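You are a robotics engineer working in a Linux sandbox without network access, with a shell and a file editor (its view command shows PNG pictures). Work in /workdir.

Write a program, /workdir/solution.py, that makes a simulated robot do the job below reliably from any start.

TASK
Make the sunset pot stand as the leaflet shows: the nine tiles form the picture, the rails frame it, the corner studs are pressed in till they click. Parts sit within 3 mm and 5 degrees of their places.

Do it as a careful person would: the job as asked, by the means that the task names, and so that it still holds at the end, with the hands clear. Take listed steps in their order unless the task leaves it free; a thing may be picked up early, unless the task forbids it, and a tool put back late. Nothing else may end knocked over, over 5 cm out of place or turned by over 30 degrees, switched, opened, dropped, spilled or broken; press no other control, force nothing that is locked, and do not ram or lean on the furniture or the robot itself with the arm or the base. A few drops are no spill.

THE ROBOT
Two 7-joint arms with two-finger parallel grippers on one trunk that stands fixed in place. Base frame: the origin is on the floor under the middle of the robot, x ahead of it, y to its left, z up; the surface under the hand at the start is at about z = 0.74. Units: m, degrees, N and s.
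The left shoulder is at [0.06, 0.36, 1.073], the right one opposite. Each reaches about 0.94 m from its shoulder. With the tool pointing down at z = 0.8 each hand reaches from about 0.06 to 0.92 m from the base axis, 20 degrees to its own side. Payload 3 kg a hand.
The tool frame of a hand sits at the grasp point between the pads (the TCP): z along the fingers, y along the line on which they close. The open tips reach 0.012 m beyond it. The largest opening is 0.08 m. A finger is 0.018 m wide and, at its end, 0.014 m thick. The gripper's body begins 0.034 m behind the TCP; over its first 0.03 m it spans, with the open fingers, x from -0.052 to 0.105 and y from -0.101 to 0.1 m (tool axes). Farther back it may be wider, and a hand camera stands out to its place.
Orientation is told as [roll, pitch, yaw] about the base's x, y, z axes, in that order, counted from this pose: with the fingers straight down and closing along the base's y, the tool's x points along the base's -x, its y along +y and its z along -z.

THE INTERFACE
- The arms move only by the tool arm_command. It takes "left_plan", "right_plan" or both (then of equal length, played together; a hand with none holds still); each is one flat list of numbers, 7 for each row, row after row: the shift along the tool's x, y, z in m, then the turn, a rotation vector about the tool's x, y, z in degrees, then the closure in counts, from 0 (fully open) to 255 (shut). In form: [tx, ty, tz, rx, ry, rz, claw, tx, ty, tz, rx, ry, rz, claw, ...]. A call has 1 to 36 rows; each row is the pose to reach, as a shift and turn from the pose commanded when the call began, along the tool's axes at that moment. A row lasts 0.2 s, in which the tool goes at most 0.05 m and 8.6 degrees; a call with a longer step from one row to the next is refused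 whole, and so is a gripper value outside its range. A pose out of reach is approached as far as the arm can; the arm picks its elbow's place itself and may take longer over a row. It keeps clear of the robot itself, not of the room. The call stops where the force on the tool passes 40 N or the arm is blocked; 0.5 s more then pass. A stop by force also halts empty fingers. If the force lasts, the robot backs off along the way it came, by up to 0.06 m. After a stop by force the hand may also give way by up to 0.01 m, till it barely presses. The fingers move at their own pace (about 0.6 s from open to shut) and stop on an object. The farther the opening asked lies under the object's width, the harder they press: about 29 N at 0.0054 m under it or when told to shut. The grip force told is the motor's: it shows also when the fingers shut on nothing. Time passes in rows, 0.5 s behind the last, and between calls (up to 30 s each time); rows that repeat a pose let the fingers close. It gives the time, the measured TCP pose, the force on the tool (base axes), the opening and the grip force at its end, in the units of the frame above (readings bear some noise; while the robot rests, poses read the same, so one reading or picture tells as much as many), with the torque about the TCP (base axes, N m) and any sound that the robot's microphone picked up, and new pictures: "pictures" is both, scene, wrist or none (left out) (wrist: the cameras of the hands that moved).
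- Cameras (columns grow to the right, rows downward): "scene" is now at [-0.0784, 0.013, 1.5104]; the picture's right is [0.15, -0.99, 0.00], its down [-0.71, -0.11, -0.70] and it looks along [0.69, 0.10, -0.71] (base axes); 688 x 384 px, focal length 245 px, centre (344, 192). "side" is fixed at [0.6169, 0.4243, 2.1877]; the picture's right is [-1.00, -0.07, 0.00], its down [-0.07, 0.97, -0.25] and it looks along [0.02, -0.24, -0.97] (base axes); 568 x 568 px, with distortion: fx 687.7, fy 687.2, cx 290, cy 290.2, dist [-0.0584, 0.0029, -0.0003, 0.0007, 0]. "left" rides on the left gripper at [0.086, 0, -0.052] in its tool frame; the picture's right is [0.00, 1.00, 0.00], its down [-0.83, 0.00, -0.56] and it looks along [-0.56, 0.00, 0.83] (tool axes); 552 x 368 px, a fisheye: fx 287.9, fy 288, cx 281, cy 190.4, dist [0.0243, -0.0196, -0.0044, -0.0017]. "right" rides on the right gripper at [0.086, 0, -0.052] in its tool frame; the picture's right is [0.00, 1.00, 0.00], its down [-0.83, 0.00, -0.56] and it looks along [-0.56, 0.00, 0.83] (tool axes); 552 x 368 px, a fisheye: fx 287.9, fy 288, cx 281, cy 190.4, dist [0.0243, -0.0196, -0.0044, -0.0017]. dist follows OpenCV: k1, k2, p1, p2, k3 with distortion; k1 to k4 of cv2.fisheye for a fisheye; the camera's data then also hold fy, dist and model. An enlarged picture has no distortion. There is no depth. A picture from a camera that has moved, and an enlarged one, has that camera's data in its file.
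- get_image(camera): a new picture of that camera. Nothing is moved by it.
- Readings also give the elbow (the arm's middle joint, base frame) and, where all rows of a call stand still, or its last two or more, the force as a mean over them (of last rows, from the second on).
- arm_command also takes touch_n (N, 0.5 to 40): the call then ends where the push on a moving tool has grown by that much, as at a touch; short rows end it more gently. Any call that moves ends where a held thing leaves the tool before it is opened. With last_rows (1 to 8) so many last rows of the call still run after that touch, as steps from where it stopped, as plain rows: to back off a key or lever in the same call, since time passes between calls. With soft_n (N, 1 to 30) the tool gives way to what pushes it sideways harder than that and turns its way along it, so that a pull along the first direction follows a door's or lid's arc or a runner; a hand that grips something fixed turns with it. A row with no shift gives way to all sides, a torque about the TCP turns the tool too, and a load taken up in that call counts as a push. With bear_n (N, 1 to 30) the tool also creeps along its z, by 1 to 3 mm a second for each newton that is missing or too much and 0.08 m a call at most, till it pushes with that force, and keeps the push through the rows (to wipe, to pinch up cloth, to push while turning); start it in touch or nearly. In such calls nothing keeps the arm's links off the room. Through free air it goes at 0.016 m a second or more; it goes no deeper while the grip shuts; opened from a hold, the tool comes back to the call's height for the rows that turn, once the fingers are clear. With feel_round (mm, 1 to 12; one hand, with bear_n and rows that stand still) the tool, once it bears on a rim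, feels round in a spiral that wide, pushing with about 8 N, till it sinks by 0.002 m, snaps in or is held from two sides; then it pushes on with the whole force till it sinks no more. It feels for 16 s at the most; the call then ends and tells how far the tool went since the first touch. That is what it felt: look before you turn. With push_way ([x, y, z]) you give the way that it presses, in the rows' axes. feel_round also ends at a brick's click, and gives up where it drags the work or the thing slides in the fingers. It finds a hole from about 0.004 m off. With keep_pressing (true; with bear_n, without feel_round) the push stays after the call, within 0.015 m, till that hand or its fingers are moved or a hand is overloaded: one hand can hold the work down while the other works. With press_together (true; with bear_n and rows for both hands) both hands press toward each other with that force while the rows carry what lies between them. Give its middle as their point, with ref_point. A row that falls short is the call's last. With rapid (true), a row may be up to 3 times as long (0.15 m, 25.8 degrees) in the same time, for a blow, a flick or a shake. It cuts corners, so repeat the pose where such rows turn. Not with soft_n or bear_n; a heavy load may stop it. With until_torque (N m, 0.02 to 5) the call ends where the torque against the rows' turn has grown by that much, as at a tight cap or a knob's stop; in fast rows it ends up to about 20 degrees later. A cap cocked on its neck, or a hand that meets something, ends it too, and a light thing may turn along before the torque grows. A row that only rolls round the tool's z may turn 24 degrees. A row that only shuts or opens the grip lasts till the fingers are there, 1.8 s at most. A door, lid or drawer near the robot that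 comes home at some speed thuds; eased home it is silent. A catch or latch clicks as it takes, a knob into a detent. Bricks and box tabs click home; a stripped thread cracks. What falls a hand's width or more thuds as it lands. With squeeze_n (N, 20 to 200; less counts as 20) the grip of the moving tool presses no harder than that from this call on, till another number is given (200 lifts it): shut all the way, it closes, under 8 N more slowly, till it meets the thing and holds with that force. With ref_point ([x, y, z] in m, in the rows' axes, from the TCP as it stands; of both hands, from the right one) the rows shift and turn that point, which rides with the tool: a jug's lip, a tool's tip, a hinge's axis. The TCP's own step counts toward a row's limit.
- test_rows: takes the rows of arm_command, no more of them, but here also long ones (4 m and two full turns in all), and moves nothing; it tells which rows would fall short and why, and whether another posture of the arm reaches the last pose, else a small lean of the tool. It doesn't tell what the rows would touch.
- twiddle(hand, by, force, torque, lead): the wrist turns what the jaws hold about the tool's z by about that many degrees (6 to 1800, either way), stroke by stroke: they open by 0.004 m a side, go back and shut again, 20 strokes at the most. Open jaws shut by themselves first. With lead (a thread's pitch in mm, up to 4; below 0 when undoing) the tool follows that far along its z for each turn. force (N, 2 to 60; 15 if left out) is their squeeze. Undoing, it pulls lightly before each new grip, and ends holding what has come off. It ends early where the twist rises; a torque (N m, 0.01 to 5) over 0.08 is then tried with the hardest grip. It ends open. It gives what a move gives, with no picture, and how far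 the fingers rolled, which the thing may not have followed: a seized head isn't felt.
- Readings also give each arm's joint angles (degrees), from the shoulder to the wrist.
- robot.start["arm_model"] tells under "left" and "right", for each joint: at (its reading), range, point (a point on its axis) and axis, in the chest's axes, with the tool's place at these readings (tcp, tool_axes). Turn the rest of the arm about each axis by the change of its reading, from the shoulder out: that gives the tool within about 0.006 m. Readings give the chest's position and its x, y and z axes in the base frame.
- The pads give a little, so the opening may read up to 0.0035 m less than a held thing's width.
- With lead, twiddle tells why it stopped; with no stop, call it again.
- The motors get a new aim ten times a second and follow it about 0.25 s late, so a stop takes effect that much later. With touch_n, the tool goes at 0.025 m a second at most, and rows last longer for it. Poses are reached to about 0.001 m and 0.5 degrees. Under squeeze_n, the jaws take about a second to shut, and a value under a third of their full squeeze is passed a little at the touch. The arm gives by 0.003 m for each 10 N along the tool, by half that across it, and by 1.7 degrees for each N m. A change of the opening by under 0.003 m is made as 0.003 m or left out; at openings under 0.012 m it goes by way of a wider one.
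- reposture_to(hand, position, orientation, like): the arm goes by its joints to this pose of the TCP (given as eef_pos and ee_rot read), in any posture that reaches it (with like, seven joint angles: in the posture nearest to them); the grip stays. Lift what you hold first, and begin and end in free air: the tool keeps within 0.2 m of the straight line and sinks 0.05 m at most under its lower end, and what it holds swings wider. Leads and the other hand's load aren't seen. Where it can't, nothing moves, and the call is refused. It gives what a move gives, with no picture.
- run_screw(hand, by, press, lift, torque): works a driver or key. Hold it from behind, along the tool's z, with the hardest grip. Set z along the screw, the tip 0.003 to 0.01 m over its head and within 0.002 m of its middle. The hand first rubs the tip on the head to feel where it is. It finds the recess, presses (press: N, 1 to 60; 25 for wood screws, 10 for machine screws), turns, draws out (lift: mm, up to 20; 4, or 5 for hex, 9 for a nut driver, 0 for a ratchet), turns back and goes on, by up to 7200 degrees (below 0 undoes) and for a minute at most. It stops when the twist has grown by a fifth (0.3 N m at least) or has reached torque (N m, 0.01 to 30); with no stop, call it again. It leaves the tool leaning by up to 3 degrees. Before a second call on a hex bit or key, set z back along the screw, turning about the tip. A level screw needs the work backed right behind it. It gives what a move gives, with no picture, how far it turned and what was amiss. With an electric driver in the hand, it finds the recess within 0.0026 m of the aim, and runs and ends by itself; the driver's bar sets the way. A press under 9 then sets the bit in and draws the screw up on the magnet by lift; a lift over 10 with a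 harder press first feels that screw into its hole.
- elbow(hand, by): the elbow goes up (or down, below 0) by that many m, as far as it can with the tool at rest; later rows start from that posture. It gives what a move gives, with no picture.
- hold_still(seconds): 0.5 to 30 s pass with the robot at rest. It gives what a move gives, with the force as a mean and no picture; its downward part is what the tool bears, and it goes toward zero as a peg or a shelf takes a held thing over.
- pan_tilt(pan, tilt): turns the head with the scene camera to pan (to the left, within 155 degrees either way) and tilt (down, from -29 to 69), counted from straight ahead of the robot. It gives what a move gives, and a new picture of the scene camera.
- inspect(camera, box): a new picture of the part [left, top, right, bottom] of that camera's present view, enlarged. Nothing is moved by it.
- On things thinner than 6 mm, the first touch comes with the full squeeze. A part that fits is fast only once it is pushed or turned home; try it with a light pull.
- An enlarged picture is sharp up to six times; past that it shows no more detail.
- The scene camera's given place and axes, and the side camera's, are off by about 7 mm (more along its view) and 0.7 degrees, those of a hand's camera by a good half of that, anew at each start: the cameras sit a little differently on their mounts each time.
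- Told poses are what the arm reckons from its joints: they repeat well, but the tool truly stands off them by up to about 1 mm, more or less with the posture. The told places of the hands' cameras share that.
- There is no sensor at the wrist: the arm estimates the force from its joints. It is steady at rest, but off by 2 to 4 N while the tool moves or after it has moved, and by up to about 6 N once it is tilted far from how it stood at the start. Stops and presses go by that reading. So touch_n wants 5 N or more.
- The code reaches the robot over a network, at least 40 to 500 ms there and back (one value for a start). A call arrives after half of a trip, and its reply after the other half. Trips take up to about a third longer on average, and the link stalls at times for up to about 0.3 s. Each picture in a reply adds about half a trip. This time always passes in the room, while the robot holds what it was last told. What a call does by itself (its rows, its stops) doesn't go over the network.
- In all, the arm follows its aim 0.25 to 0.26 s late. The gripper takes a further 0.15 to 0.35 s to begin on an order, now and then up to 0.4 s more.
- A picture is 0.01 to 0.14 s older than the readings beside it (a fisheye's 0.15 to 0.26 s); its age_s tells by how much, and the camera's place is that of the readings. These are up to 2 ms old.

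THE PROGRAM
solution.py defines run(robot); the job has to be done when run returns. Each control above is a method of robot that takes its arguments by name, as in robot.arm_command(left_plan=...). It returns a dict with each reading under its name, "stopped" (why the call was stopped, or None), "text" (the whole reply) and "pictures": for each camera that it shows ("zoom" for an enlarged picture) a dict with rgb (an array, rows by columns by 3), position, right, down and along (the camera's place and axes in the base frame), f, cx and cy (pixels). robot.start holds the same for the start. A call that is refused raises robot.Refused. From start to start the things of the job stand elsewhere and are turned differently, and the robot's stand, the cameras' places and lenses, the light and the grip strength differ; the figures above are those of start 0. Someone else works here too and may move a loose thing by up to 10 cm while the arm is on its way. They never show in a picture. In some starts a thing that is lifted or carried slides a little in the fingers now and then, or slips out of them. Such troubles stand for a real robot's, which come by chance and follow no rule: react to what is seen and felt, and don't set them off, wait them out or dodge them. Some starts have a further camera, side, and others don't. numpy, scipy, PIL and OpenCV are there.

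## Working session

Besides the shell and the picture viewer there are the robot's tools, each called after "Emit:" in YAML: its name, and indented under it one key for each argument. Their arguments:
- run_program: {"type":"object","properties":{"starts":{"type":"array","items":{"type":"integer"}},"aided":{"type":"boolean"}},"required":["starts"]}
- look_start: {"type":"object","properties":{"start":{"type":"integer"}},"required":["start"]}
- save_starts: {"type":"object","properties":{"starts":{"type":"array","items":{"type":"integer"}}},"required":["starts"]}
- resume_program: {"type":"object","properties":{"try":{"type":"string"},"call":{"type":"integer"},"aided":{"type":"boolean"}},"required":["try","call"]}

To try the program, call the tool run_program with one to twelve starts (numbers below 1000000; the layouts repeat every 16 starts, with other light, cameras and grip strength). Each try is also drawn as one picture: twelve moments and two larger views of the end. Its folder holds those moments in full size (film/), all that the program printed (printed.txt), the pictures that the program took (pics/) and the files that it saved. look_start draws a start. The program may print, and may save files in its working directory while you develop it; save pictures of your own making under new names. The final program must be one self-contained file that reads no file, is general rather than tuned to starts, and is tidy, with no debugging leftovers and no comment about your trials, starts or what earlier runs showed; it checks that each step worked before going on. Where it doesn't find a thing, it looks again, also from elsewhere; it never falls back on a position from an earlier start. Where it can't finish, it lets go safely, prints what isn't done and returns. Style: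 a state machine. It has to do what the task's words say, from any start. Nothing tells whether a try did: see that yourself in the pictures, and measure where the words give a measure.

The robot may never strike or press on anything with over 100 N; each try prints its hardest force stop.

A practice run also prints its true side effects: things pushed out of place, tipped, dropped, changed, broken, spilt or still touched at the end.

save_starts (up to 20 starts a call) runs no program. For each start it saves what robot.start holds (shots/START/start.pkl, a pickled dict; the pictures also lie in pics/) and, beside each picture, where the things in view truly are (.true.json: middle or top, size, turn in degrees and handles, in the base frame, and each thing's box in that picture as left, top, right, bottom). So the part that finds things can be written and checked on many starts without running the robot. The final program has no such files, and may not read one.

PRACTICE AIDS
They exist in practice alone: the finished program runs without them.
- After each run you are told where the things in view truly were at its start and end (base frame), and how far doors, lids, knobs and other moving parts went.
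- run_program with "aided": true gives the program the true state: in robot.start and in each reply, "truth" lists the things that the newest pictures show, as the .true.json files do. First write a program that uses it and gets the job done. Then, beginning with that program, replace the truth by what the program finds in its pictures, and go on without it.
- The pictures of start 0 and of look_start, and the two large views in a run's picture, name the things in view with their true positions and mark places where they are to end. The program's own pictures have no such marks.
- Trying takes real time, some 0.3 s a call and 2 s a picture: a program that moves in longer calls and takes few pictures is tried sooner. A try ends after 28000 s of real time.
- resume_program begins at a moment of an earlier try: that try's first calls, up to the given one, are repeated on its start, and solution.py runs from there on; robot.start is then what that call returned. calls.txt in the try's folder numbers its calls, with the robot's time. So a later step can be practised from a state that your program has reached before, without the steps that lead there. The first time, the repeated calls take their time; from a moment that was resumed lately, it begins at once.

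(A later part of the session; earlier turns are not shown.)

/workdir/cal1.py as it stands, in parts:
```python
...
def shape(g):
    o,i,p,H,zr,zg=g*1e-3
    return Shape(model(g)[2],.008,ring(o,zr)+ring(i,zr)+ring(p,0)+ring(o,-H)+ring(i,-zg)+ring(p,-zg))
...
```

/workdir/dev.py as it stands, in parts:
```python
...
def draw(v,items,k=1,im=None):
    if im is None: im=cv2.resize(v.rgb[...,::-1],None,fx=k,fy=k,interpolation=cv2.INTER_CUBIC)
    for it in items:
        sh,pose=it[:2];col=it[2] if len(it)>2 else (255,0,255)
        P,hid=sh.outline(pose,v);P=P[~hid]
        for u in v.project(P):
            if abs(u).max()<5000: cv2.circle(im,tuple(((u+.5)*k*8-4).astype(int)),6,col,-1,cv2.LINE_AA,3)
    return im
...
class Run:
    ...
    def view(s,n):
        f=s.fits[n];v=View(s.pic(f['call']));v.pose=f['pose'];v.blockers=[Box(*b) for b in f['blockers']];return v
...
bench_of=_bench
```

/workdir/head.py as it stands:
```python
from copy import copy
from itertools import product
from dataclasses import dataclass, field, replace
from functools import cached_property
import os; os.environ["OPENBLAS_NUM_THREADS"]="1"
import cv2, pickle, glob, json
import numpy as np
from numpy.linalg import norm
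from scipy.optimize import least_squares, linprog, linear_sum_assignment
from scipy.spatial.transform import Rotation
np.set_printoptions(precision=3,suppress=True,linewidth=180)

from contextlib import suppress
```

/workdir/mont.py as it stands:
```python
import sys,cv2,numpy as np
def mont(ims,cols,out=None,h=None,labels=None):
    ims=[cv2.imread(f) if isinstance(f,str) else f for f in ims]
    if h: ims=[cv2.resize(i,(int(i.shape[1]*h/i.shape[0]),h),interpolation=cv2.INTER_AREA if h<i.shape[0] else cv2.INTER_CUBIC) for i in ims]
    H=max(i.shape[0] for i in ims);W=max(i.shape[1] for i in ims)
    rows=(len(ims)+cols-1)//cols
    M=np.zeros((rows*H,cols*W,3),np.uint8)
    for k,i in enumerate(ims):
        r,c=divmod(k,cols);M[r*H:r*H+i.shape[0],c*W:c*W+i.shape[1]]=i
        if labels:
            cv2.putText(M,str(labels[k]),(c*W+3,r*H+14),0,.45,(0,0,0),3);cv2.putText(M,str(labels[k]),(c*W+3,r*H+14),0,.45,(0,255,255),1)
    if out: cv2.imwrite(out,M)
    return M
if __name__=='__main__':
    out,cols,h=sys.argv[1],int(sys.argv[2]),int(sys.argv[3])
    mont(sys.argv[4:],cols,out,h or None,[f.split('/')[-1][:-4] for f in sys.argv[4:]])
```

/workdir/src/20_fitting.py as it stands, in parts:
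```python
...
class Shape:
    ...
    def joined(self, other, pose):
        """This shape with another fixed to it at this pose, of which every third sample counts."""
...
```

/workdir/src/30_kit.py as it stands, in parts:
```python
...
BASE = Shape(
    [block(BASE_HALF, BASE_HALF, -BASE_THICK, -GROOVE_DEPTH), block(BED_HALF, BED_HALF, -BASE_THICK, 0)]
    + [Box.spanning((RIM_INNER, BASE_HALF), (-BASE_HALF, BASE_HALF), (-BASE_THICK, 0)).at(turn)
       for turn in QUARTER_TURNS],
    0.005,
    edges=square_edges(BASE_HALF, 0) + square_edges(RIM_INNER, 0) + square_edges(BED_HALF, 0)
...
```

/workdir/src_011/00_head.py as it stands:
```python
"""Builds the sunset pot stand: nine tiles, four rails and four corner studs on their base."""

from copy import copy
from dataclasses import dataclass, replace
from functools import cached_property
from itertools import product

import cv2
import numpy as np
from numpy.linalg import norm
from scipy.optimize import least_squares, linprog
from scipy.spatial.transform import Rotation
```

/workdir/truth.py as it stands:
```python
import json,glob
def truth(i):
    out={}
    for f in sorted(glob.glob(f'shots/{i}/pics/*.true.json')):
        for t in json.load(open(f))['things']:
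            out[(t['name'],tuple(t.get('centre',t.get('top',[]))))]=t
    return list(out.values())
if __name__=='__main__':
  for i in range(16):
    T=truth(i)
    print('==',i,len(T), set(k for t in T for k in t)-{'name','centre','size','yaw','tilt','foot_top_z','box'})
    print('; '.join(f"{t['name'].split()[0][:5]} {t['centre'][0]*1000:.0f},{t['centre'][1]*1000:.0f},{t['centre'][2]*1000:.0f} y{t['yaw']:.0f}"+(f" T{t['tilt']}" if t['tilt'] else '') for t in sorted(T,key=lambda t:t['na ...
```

```bash
cd /workdir && cat runs/025_start201/printed.txt | head -30; ls runs/025_start201; sed -n 570,625p runs/025_start201/calls.txt | cut -c1-170
```

```text
In the step pick: the tile left the fingers.
In the step fit_in: the tile left the fingers.
In the step fit_in: the stud is not to be made out in the fingers.
In the step inspect: the base is not where it was.
In the step survey: the base is not where it was.
In the step survey: OpenCV(4.12.0) /io/opencv/modules/imgproc/src/imgwarp.cpp:1703: error: (-215:Assertion failed) !_map1.empty() in function 'remap'
.
In the step survey: OpenCV(4.12.0) /io/opencv/modules/imgproc/src/imgwarp.cpp:1703: error: (-215:Assertion failed) !_map1.empty() in function 'remap'
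.
In the step survey: the base is not where it was.
In the step survey: OpenCV(4.12.0) /io/opencv/modules/imgproc/src/imgwarp.cpp:1703: error: (-215:Assertion failed) !_map1.empty() in function 'remap'
.
In the step survey: OpenCV(4.12.0) /io/opencv/modules/imgproc/src/imgwarp.cpp:1703: error: (-215:Assertion failed) !_map1.empty() in function 'remap'
.
In the step survey: the base is not where it was.
In the step survey: OpenCV(4.12.0) /io/opencv/modules/imgproc/src/imgwarp.cpp:1703: error: (-215:Assertion failed) !_map1.empty() in function 'remap'
.
In the step survey: the base is not where it was.
In the step survey: OpenCV(4.12.0) /io/opencv/modules/imgproc/src/imgwarp.cpp:1703: error: (-215:Assertion failed) !_map1.empty() in function 'remap'
.
In the step survey: OpenCV(4.12.0) /io/opencv/modules/imgproc/src/imgwarp.cpp:1703: error: (-215:Assertion failed) !_map1.empty() in function 'remap'
.
In the step survey: the base is not where it was.
In the step survey: OpenCV(4.12.0) /io/opencv/modules/imgproc/src/imgwarp.cpp:1703: error: (-215:Assertion failed) !_map1.empty() in function 'remap'
.
In the step survey: OpenCV(4.12.0) /io/opencv/modules/imgproc/src/imgwarp.cpp:1703: error: (-215:Assertion failed) !_map1.empty() in function 'remap'
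.
In the step survey: the base is not where it was.
In the step survey: the base is not where it was.
In the step survey: OpenCV(4.12.0) /io/opencv/modules/imgproc/src/imgwarp.cpp:1703: error: (-215:Assertion failed) !_map1.empty() in function 'remap'
calls.txt
film.png
printed.txt
solution.py
570 1086.5 s arm_command
571 1088.5 s arm_command
572 1089.6 s arm_command
573 1090.9 s arm_command
574 1093.3 s arm_command
575 1094.9 s arm_command
576 1096.2 s arm_command
577 1098.0 s arm_command
578 1098.3 s inspect
579 1103.0 s arm_command
580 1103.2 s inspect
581 1108.5 s arm_command
582 1108.7 s inspect
583 1113.3 s arm_command
584 1117.3 s arm_command
585 1117.5 s inspect
586 1119.9 s arm_command
587 1120.2 s inspect
588 1122.2 s arm_command
589 1122.5 s inspect
590 1125.0 s arm_command
591 1125.2 s inspect
592 1129.9 s arm_command
593 1130.1 s inspect
594 1131.5 s inspect
595 1131.8 s inspect
596 1132.2 s inspect
597 1136.7 s arm_command
598 1137.0 s inspect
599 1139.2 s arm_command
600 1139.4 s inspect
601 1143.8 s arm_command
602 1144.0 s inspect
603 1149.0 s arm_command
604 1153.3 s arm_command
605 1153.6 s inspect
606 1158.4 s arm_command
607 1162.3 s arm_command
608 1162.5 s inspect
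609 1167.0 s arm_command
610 1167.2 s inspect
611 1168.5 s inspect
612 1168.9 s inspect
613 1169.3 s inspect
614 1173.7 s arm_command
615 1173.9 s inspect
616 1178.2 s arm_command
617 1178.5 s inspect
618 1183.5 s arm_command
619 1185.7 s reposture_to
620 1190.0 s arm_command
621 1190.2 s inspect
622 1195.0 s arm_command
623 1198.9 s arm_command
624 1199.2 s inspect
625 1201.5 s arm_command
```

```bash
cd /workdir && cat build.py devtail.py && cp solution.py v/solution_025.py && cp -r src src_025
```

```text
"""build.py [final] [resume RUN CALL] [stop EXPR] [exp FILE]"""
import sys,glob,re,pickle,zlib,base64
a=sys.argv[1:]
s=''.join(open(f).read() for f in sorted(glob.glob('/workdir/src/[0-9]*.py')))
if 'final' in a: s=''.join(l for l in s.splitlines(True) if not l.lstrip().startswith('DEBUG'))
else:
    R=None
    if 'resume' in a:
        i=a.index('resume');n=int(a[i+2]);st=pickle.load(open(glob.glob(f'/workdir/runs/{a[i+1]}')[0]+'/rec.pkl','rb'))['states'][n];print(st['state'])
        R=base64.b64encode(zlib.compress(pickle.dumps((n,st)))).decode()
    s+=open('/workdir/devtail.py').read()+f"RESUME={R!r}\nSTOP={a[a.index('stop')+1] if 'stop' in a else None!r}\n"
    if 'exp' in a: s+=open(a[a.index('exp')+1]).read()
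compile(s,'solution.py','exec');open('/workdir/solution.py','w').write(s);print(s.count('\n'),'lines')

# ======================= DEV HARNESS (not in the final program)
import pickle, time as _time, base64, zlib, traceback, os
np.set_printoptions(precision=2,suppress=True,linewidth=200)
class _D: out=None; log=[]; fits=[]; t0=_time.time(); n0=0; npic=0; state=''; dump=True; ids={}
def DEBUG(*a):
    print('   ',*[round(float(x),4) if isinstance(x,(float,np.floating)) else x for x in a],file=_D.out,flush=True)
def DEBUG_TRACE(e):
    if not isinstance(e,Trouble): traceback.print_exc(file=_D.out)
def DEBUG_FIT(view,shape,prior,fit):
    import sys;F=sys._getframe(2);tag=F.f_code.co_name.replace('follow_','')
    if tag=='built': tag='check '+str(F.f_locals['place'])
    if not tag.startswith('check') or not fit.passes(.6) or apart(fit.pose,prior)[0]>.0016 or apart(fit.pose,prior)[1]>1.5: DEBUG(tag,f'#{len(_D.fits)}','d',(fit.pose[:3,3]-prior[:3,3])*1e3,'r',turn_of(fit.pose@inverse(prior)),f's {fit.share:.2f} w {fit.weakest:.2f} m {fit.merit:.2f} n {fit.count}')
    _D.fits.append(dict(tag=tag,call=_D.ids.get(id(view.rgb),len(_D.log)-1),pose=view.pose,f=view.f,centre=view.centre,shape={id(TILE):'TILE',id(RAIL):'RAIL',id(STUD):'STUD'}.get(id(shape),'BASE'),prior=prior,fit=fit.pose,share=fit.share,blockers=[(b.pose,b.half) for b in view.blockers]))
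_K=[TILES,RAILS,STUDS]
def _freeze(j):
    b=j.bench;P=lambda p:(_K.index(p.kind),p.pose,p.face)
    return dict(cast=j.head.cast,skews=[a.skew for a in j.arms],mounts=[j.head.mount]+[a.camera.mount for a in j.arms],home=j.home,table=(b.table.pose,b.table.half),board=b.board,base=b.base,wall=(b.leaflet.wall.pose,b.leaflet.wall.half),
      pic=np.uint8(np.vstack([np.hstack(b.leaflet.faces[3*r:3*r+3]) for r in range(3)])),loose=[P(p) for p in b.loose],built={PLACES.index(k):P(p) for k,p in b.built.items()})
def _bench(s):
    P=lambda t:Part(_K[t[0]],t[1],t[2])
    b=Bench(Box(*s['table']),s['board'],Leaflet(Box(*s['wall']),np.float32(s['pic'])),s['base']);b.loose=[P(t) for t in s['loose']];b.built={PLACES[k]:P(t) for k,t in s['built'].items()}
    return b
def DEBUG_STATE(j,state):
    n=state.__name__;e=j.errand;x=''
    if n=='sight': x=f"{e.manner} {e.arm.name} {e.part.kind.name} {e.part.face} at {e.part.middle*1000} tilt {tilt_of(e.part.pose):.0f} lean {norm(lean_of(e.part.pose@e.grasp.tool)):.0f} depth {e.grasp.depth} open {e.opening:.3f} cost {e.cost:.1f} -> {e.place or e.goal[:3,3]*1000}"
    print(f"[{len(_D.log)+_D.n0}] t={j.link.readings['time']:.0f} real={_time.time()-_D.t0:.0f} {n} {x}",file=_D.out,flush=True)
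    if j.bench and _D.dump:
        _D.states[len(_D.log)+_D.n0]=dict(_freeze(j),state=n) if n=='choose' or len(_D.log)+_D.n0 not in _D.states else _D.states[len(_D.log)+_D.n0]
    if STOP and eval(STOP): raise KeyboardInterrupt
class _Rec:
    def __init__(s,r): s.r=r;s.start=r.start;s.Refused=r.Refused
    def __getattr__(s,name):
        def f(**kw):
            try: r=getattr(s.r,name)(**kw)
            except s.Refused as e: _D.log.append((name,kw,str(e)));raise
            _D.log.append((name,kw,dict(r,pictures={k:{a:b for a,b in p.items() if a!='rgb'} for k,p in r.get('pictures',{}).items()})))
            for p in r.get('pictures',{}).values(): _D.ids[id(p['rgb'])]=len(_D.log)-1
            if r.get('stopped') or r.get('heard'): DEBUG('!',len(_D.log)+_D.n0,str(r.get('stopped'))[:90],r.get('heard'))
            return r
        return f
def run(robot):
    _D.out=open('out.txt','w');_D.states={};_D.log=[];_D.fits=[];_D.t0=_time.time()
    import builtins,sys
    globals()['print']=lambda *a,**k:(None if 'file' not in k and 'EXPERIMENT' in globals() and a[0].startswith('In the') else builtins.print(*a,**k),None if 'file' in k else builtins.print('>>>',*a,file=_D.out))
    try:
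        j=Job(_Rec(robot))
        if RESUME:
            _D.n0,s=pickle.loads(zlib.decompress(base64.b64decode(RESUME)))
            j.head.mount,j.arms[0].camera.mount,j.arms[1].camera.mount=s['mounts'];j.home=s['home'];j.head.cast=s.get('cast',1.0);j.bench=_bench(s);j.planner=Planner(j.bench,j.arms);j.prepare=j.choose
            for a,k in zip(j.arms,s['skews']):a.opening=a.gap;a.skew=k
        if 'EXPERIMENT' in globals(): EXPERIMENT(j)
        else: j.run()
    except KeyboardInterrupt: pass
    except Exception: traceback.print_exc(file=_D.out);builtins.print('CRASH, see out.txt')
    finally:
        pickle.dump(dict(start={k:v for k,v in robot.start.items() if k!='pictures'},log=_D.log,fits=_D.fits,states=_D.states,resume=RESUME),open('rec.pkl','wb'));_D.out.close()
```

View /workdir/runs/025_start201/film.png

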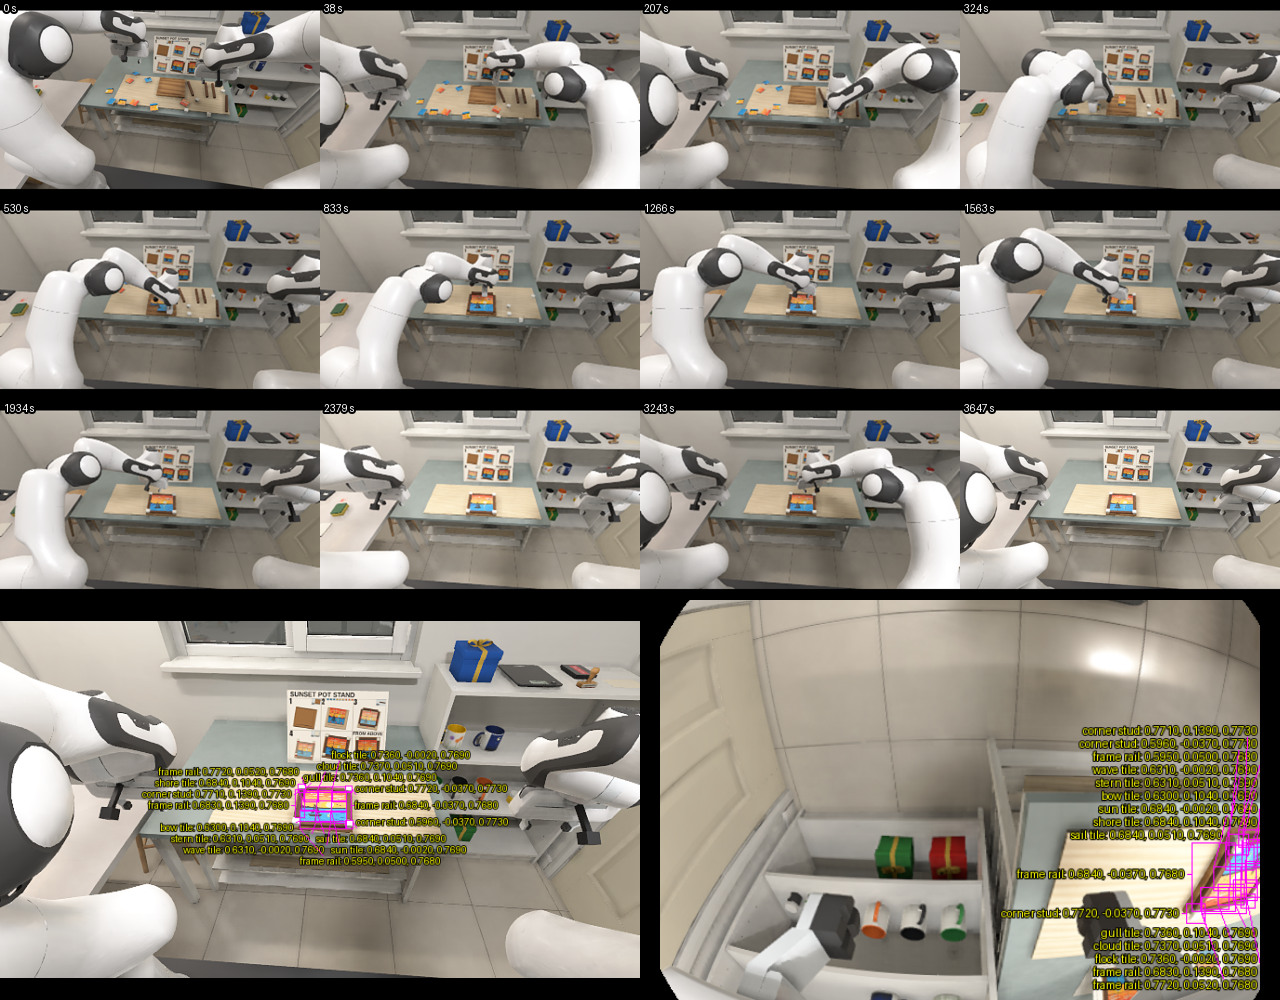

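```bash
cd /workdir && python3 build.py stop "sum(' recover' in l for l in open('out.txt'))>6"
```

```text
2377 lines
```

Emit:
run_program:
  starts: [201]

```text
start 201: the program ran to its end; ended at 1032 s after 574 calls; force stops 0; side effects: none; picture: runs/026_start201/film.png
truly, at the start (base frame, m): gull tile middle [0.823, 0.391, 0.755], turned 153.0 degrees; cloud tile middle [0.592, 0.292, 0.755], turned 165.0 degrees; flock tile middle [0.638, -0.055, 0.755], turned 61.0 degrees; shore tile middle [0.587, 0.377, 0.755], turned 93.0 degrees; sail tile middle [0.696, 0.514, 0.745], turned 98.0 degrees; sun tile middle [0.573, 0.15, 0.753], turned 102.0 degrees; bow tile middle [0.931, 0.371, 0.751], turned 58.0 degrees; stern tile middle [0.853, 0.244, 0.755], turned -152.0 degrees; wave tile middle [0.583, 0.454, 0.754], turned 75.0 degrees; frame rail middle [0.673, -0.341, 0.758], turned -9.0 degrees; frame rail middle [0.795, -0.095, 0.758], turned 13.0 degrees; frame rail middle [0.795, -0.214, 0.758], turned 0.0 degrees; frame rail middle [0.795, -0.266, 0.758], turned 0.0 degrees; corner stud middle [0.669, -0.139, 0.763], turned -122.0 degrees; corner stud middle [0.571, -0.066, 0.753], turned 174.0 degrees; corner stud middle [0.564, -0.211, 0.751], turned -169.0 degrees
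truly, at the end (base frame, m): gull tile middle [0.735, 0.103, 0.769], turned -89.0 degrees; cloud tile middle [0.736, 0.051, 0.769], turned -89.0 degrees; flock tile middle [0.736, -0.002, 0.769], turned -90.0 degrees; shore tile middle [0.683, 0.104, 0.769], turned -89.0 degrees; sail tile middle [0.683, 0.051, 0.769], turned -90.0 degrees; sun tile middle [0.683, -0.002, 0.769], turned -90.0 degrees; bow tile middle [0.629, 0.103, 0.769], turned -90.0 degrees; stern tile middle [0.631, 0.051, 0.769], turned -90.0 degrees; wave tile middle [0.63, -0.003, 0.769], turned -90.0 degrees; frame rail middle [0.682, 0.139, 0.768], turned 0.0 degrees; frame rail middle [0.771, 0.051, 0.768], turned 90.0 degrees; frame rail middle [0.684, -0.037, 0.768], turned 0.0 degrees; frame rail middle [0.595, 0.05, 0.768], turned 90.0 degrees; corner stud middle [0.595, -0.038, 0.773], turned -90.0 degrees; corner stud middle [0.77, 0.139, 0.773], turned 180.0 degrees; corner stud middle [0.771, -0.037, 0.773], turned -90.0 degrees
In the step fit_in: the tile left the fingers.
In the step inspect: the base is not to be seen.
In the step survey: the base is not to be seen.
In the step survey: the base is not to be seen.
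In the step survey: the base is not to be seen.
In the step survey: the base is not to be seen.
In the step survey: the base is not to be seen.
```

```bash
cd /workdir && tail -70 runs/026_start201/out.txt | cut -c1-200; cat dev.py
```

```text
    look_at_load #135 d [-0.06 -0.03  0.54] r [-0.02 -0.03 -0.  ] s 0.93 w 0.50 m 0.71 n 60
[490] t=894 real=1139 fit_in 
    base #136 d [-0.33 -0.2   0.1 ] r [0.   0.   0.08] s 0.63 w 0.62 m 0.44 n 355
    look_at_load #137 d [0.85 0.02 2.01] r [0.02 0.24 0.02] s 0.82 w 0.60 m 0.64 n 62
    off [ 0.53 -0.39  1.93] [-0.06  0.08  0.01] [-1.6, 1.2, 1.2] 0.0
[501] t=911 real=1165 press_home 
    ! 505 stopped in row 7 (right hand): the force on the tool changed by as much as was asked; the  None
    proud 1.1823 0.0
    ! 506 None snap
    press [0.5946, -0.0371, 0.7979] [-6.3, -2.4, 27.6]
    proud 0.0823
[507] t=923 real=1181 check_stand 
    base #138 d [0.88 0.11 0.54] r [ 0.    0.   -0.22] s 0.57 w 0.57 m 0.39 n 275
[509] t=924 real=1182 choose 
[509] t=924 real=1184 sight carry left stud None at [ 559.53 -213.41  751.14] tilt 72 lean 48 depth 0.013 open 0.040 cost 2.2 -> [699.77 -95.93 762.34]
    part #140 d [ 3.83  2.13 -0.52] r [0.04 0.18 0.03] s 0.78 w 0.88 m 0.67 n 60
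[514] t=941 real=1195 pick 
    look_at_load #141 d [-0.6   0.05  0.3 ] r [-0.05  0.22  0.01] s 0.91 w 0.94 m 0.77 n 43
[519] t=949 real=1205 set_down 
    look_at_load #142 d [ 0.31  0.01 -0.26] r [-0.05 -0.19  0.01] s 0.77 w 0.94 m 0.58 n 44
[525] t=960 real=1223 check_part 
    part #143 d [ 0.17  0.2  -0.36] r [-0.31 -0.   -0.26] s 0.92 w 0.92 m 0.68 n 66
[527] t=962 real=1225 choose 
[527] t=962 real=1225 sight carry right stud None at [699.47 -96.04 762.15] tilt 0 lean 0 depth 0.0075 open 0.040 cost 0.6 -> the far right stud
    part #144 d [0.5  0.32 0.3 ] r [ 0.49 -0.19 -0.08] s 0.90 w 0.88 m 0.60 n 86
[531] t=976 real=1240 pick 
    look_at_load #145 d [ 0.02  0.01 -0.17] r [-0.04 -0.21 -0.  ] s 0.90 w 0.70 m 0.69 n 62
[536] t=984 real=1251 fit_in 
    base #146 d [-0.48  0.15 -0.48] r [0.   0.   0.16] s 0.71 w 0.71 m 0.50 n 326
    look_at_load #147 d [ 0.12 -0.01 -0.12] r [-0.02  0.28 -0.01] s 0.82 w 0.60 m 0.61 n 62
    off [0.01 0.3  1.5 ] [-0.13  0.02  0.2 ] [-0.3, -0.5, 2.6] 0.0
[545] t=999 real=1275 press_home 
    ! 549 stopped in row 8 (right hand): the force on the tool changed by as much as was asked; the  None
    proud 1.3207 0.0
    ! 550 None snap
    press [0.7719, -0.0378, 0.7977] [-13.6, -4.6, 28.5]
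    proud -0.1793
[551] t=1011 real=1291 check_stand 
    base #148 d [0.13 0.06 0.5 ] r [0.   0.   0.06] s 0.68 w 0.64 m 0.48 n 523
[553] t=1012 real=1294 choose 
[553] t=1012 real=1294 inspect 
    base #150 d [-3.07 -0.22  0.  ] r [0.   0.   0.06] s 0.52 w 0.51 m 0.39 n 794
    base #151 d [13.5   1.56  0.  ] r [ 0.    0.   -1.69] s 0.52 w 0.53 m 0.40 n 793
>>> In the step inspect: the base is not to be seen.
[559] t=1022 real=1305 recover 
[559] t=1022 real=1305 survey 
    base #152 d [-3.15 -0.27  0.  ] r [0.   0.   0.04] s 0.52 w 0.52 m 0.40 n 793
    base #153 d [13.5   1.57  0.  ] r [ 0.    0.   -1.68] s 0.51 w 0.52 m 0.40 n 793
>>> In the step survey: the base is not to be seen.
[562] t=1022 real=1308 recover 
[562] t=1022 real=1308 survey 
    base #154 d [-3.15 -0.22  0.  ] r [0.   0.   0.06] s 0.53 w 0.53 m 0.40 n 793
    base #155 d [13.5   1.58  0.  ] r [ 0.    0.   -1.68] s 0.52 w 0.52 m 0.40 n 793
>>> In the step survey: the base is not to be seen.
[565] t=1022 real=1311 recover 
[565] t=1022 real=1311 survey 
    base #156 d [-3.15 -0.29  0.  ] r [0.   0.   0.04] s 0.52 w 0.52 m 0.40 n 793
    base #157 d [13.49  1.58  0.  ] r [ 0.    0.   -1.68] s 0.52 w 0.52 m 0.40 n 793
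>>> In the step survey: the base is not to be seen.
[568] t=1022 real=1314 recover 
[568] t=1022 real=1314 survey 
    base #158 d [-3.15 -0.21  0.  ] r [0.   0.   0.06] s 0.52 w 0.52 m 0.40 n 794
    base #159 d [13.49  1.56  0.  ] r [ 0.    0.   -1.69] s 0.52 w 0.52 m 0.40 n 793
>>> In the step survey: the base is not to be seen.
[571] t=1022 real=1317 recover 
[571] t=1022 real=1317 survey 
    base #160 d [-3.15 -0.21  0.  ] r [0.   0.   0.06] s 0.52 w 0.52 m 0.40 n 793
    base #161 d [13.5   1.58  0.  ] r [ 0.    0.   -1.68] s 0.51 w 0.52 m 0.40 n 793
>>> In the step survey: the base is not to be seen.
[574] t=1022 real=1321 recover 
import glob as _g
exec(open('/workdir/head.py').read())
for _f in sorted(_g.glob('/workdir/src/[1-9]*.py')): exec(compile(open(_f).read(),_f,'exec'))
from mont import mont
from truth import truth
def draw(v,items,k=1,im=None):
    if im is None: im=cv2.resize(v.rgb[...,::-1],None,fx=k,fy=k,interpolation=cv2.INTER_CUBIC)
    for it in items:
        sh,pose=it[:2];col=it[2] if len(it)>2 else (255,0,255)
        P,hid=sh.outline(pose,v);P=P[~hid]
        for u in v.project(P):
            if abs(u).max()<5000: cv2.circle(im,tuple(((u+.5)*k*8-4).astype(int)),6,col,-1,cv2.LINE_AA,3)
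    return im
def crop(v,items,P,r,size=200):
    u=v.project(np.array(P));h=r*v.f/to_local(v.pose,P)[2];k=size/2/h
    M=np.array([[k,0,size/2-k*u[0]],[0,k,size/2-k*u[1]]]);im=cv2.warpAffine(v.rgb[...,::-1],M,(size,size),flags=cv2.INTER_CUBIC)
    for it in items:
        sh,pose=it[:2];col=it[2] if len(it)>2 else (255,0,255)
        Q,hid=sh.outline(pose,v);Q=Q[~hid]
        for w in v.project(Q)@M[:,:2].T+M[:,2]:
            if abs(w).max()<5000: cv2.circle(im,tuple((w*8).astype(int)),5,col,-1,cv2.LINE_AA,3)
    return im
RESUME=STOP=None
exec(open('/workdir/devtail.py').read())
import sys as _s;_D.out=_s.stdout
np.set_printoptions(precision=3,suppress=True,linewidth=180)
class Run:
    def __init__(s,pat):
        s.D=sorted(glob.glob(f'/workdir/runs/{pat}'))[-1];s.__dict__.update(pickle.load(open(s.D+'/rec.pkl','rb')))
        F=sorted(f for f in glob.glob(s.D+'/pics/*.png') if not f.split('/')[-1].startswith('000'));F.sort(key=lambda f:int(f.split('/')[-1].split('_')[0]))
        idx=[k for k,l in enumerate(s.log) if isinstance(l[2],dict) and l[2]['pictures']]
        s.file=dict(zip(idx,F[-len(idx):] if len(F)>=len(idx) else F));s.npics=(len(idx),len(F))
    def pic(s,k): return dict(list(s.log[k][2]['pictures'].values())[0],rgb=cv2.imread(s.file[k])[...,::-1].copy())
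    def view(s,n):
        f=s.fits[n];v=View(s.pic(f['call']));v.pose=f['pose'];v.blockers=[Box(*b) for b in f['blockers']];return v
    def show(s,ns,size=300,cols=5,over=True,k=1.5):
        ims=[]
        for n in ns:
            f=s.fits[n];sh=globals()[f['shape']];v=s.view(n)
            ims.append(cv2.resize(draw(v,[(sh,f['fit'])]*over),(size,size),interpolation=cv2.INTER_AREA) if sh in(BASE,RAIL) or not k else crop(v,[(sh,f['fit'])]*over,f['fit'][:3,3],k*norm(sh.corners[0]),size))
        mont(ims,cols,'/workdir/v/m.png',labels=[f"{n} {s.fits[n]['tag']}" for n in ns])
    def calls(s,a,b,h=None):
        for k in range(a,b):
            n,kw,r=s.log[k];hh=h or ('right' if 'right_plan' in kw else 'left')
            if isinstance(r,str):print(k,n,r);continue
            print(k,n[:7],len(kw.get(hh+'_plan',[]))//7,{a:b for a,b in kw.items() if 'plan' not in a and a!='box'},*[r.get(hh+x) for x in('_eef_pos','_force','_finger_gap','_grasp_force')],str(r['stopped'] or '')[:110],r.get('sound',''))
bench_of=_bench
```

```bash
cd /workdir && grep -n "  base #" runs/026_start201/out.txt | awk '{print $3,$(NF-6),$(NF-4),$(NF-2),$NF}' | tr '\n' ';'; echo; cat > /tmp/a.py <<'E'
from dev import *
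r=Run('026*');print(r.npics)
s=r.states[553];b=bench_of(s)
stand = reduce(lambda shape, part: shape.joined(part.kind.shape, part.pose), b.built.values(), BASE)
v=r.view(150)
im=draw(v,[(stand,r.fits[150]['fit'])],k=2)
im0=draw(v,[],k=2)
cv2.imwrite('v/m.png',np.vstack([im0[100:700],im[100:700]]))
E
python3 /tmp/a.py 2>&1 | tail -3 || true; cd /workdir; PYTHONPATH=/workdir python3 /tmp/a.py
```

```text
#12 0.90 0.89 0.65 601;#13 0.95 0.93 0.71 599;#17 0.90 0.88 0.68 308;#19 0.96 0.95 0.72 644;#24 0.95 0.88 0.69 230;#26 0.97 0.93 0.74 445;#30 0.89 0.85 0.69 266;#32 0.93 0.90 0.73 490;#37 0.97 0.97 0.72 388;#39 0.93 0.91 0.72 749;#44 0.63 0.62 0.45 859;#49 0.82 0.79 0.64 846;#54 0.87 0.85 0.64 477;#56 0.81 0.80 0.61 706;#61 0.73 0.74 0.55 279;#63 0.79 0.73 0.61 485;#68 0.79 0.78 0.61 257;#70 0.82 0.83 0.61 453;#78 0.61 0.53 0.43 258;#80 0.74 0.72 0.56 479;#87 0.78 0.74 0.59 237;#89 0.83 0.82 0.66 402;#94 0.69 0.64 0.48 411;#96 0.80 0.79 0.61 318;#100 0.66 0.59 0.49 359;#102 0.80 0.76 0.57 592;#107 0.68 0.68 0.47 347;#109 0.76 0.75 0.57 576;#117 0.78 0.66 0.61 261;#119 0.75 0.74 0.59 536;#123 0.74 0.67 0.59 276;#125 0.86 0.85 0.63 472;#130 0.65 0.60 0.47 283;#132 0.68 0.66 0.49 497;#136 0.63 0.62 0.44 355;#138 0.57 0.57 0.39 275;#146 0.71 0.71 0.50 326;#148 0.68 0.64 0.48 523;#150 0.52 0.51 0.39 794;#151 0.52 0.53 0.40 793;#152 0.52 0.52 0.40 793;#153 0.51 0.52 0.40 793;#154 0.53 0.53 0.40 793;#155 0.52 0.52 0.40 793;#156 0.52 0.52 0.40 793;#157 0.52 0.52 0.40 793;#158 0.52 0.52 0.40 794;#159 0.52 0.52 0.40 793;#160 0.52 0.52 0.40 793;#161 0.51 0.52 0.40 793;
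    stand = reduce(lambda shape, part: shape.joined(part.kind.shape, part.pose), b.built.values(), BASE)
            ^^^^^^
NameError: name 'reduce' is not definedTraceback (most recent call last):
  File "/tmp/a.py", line 1, in <module>
    from dev import *
  File "/workdir/dev.py", line 2, in <module>
    exec(open('/workdir/head.py').read())
    ~~~~^^^^^^^^^^^^^^^^^^^^^^^^^^^^^^^^^
  File "<string>", line 6, in <module>
ModuleNotFoundError: No module named 'cv2'
```

View /workdir/v/m.png

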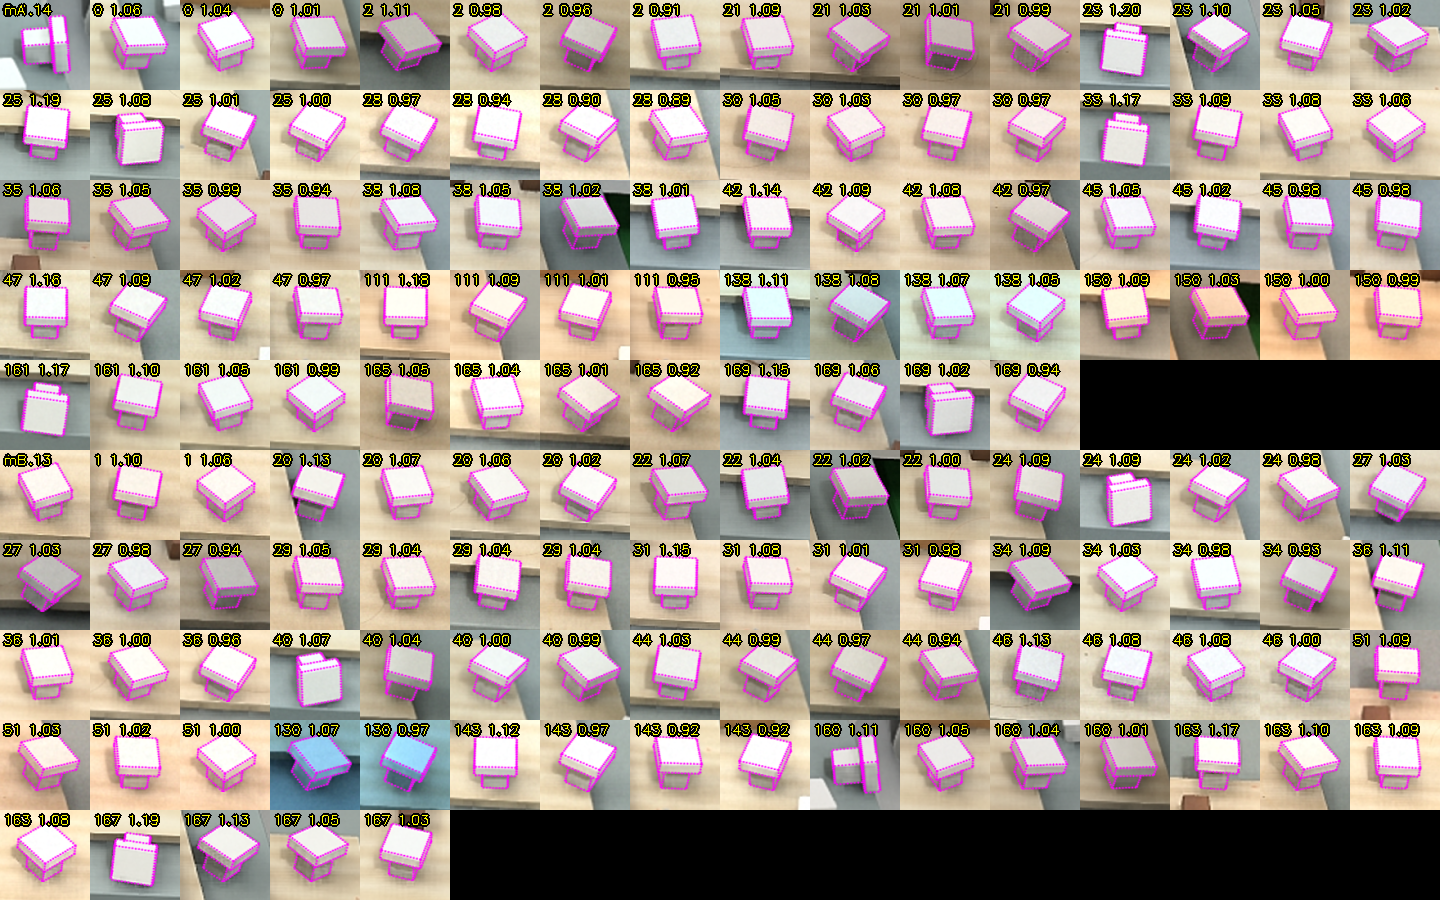

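```bash
cd /workdir && cat head.py src/00_head.py; echo $PYTHONPATH; echo "from functools import reduce
from itertools import cycle
from contextlib import suppress" >> head.py; cp /tmp/a.py a.py; python3 a.py
```

```text
from copy import copy
from itertools import product
from dataclasses import dataclass, field, replace
from functools import cached_property
import os; os.environ["OPENBLAS_NUM_THREADS"]="1"
import cv2, pickle, glob, json
import numpy as np
from numpy.linalg import norm
from scipy.optimize import least_squares, linprog, linear_sum_assignment
from scipy.spatial.transform import Rotation
np.set_printoptions(precision=3,suppress=True,linewidth=180)

from contextlib import suppress
"""Builds the sunset pot stand: nine tiles, four rails and four corner studs on their base."""

from contextlib import suppress
from copy import copy
from dataclasses import dataclass, replace
from functools import cached_property, reduce
from itertools import cycle, product

import cv2
import numpy as np
from numpy.linalg import norm
from scipy.optimize import least_squares, linprog
from scipy.spatial.transform import Rotation

(169, 169)
```

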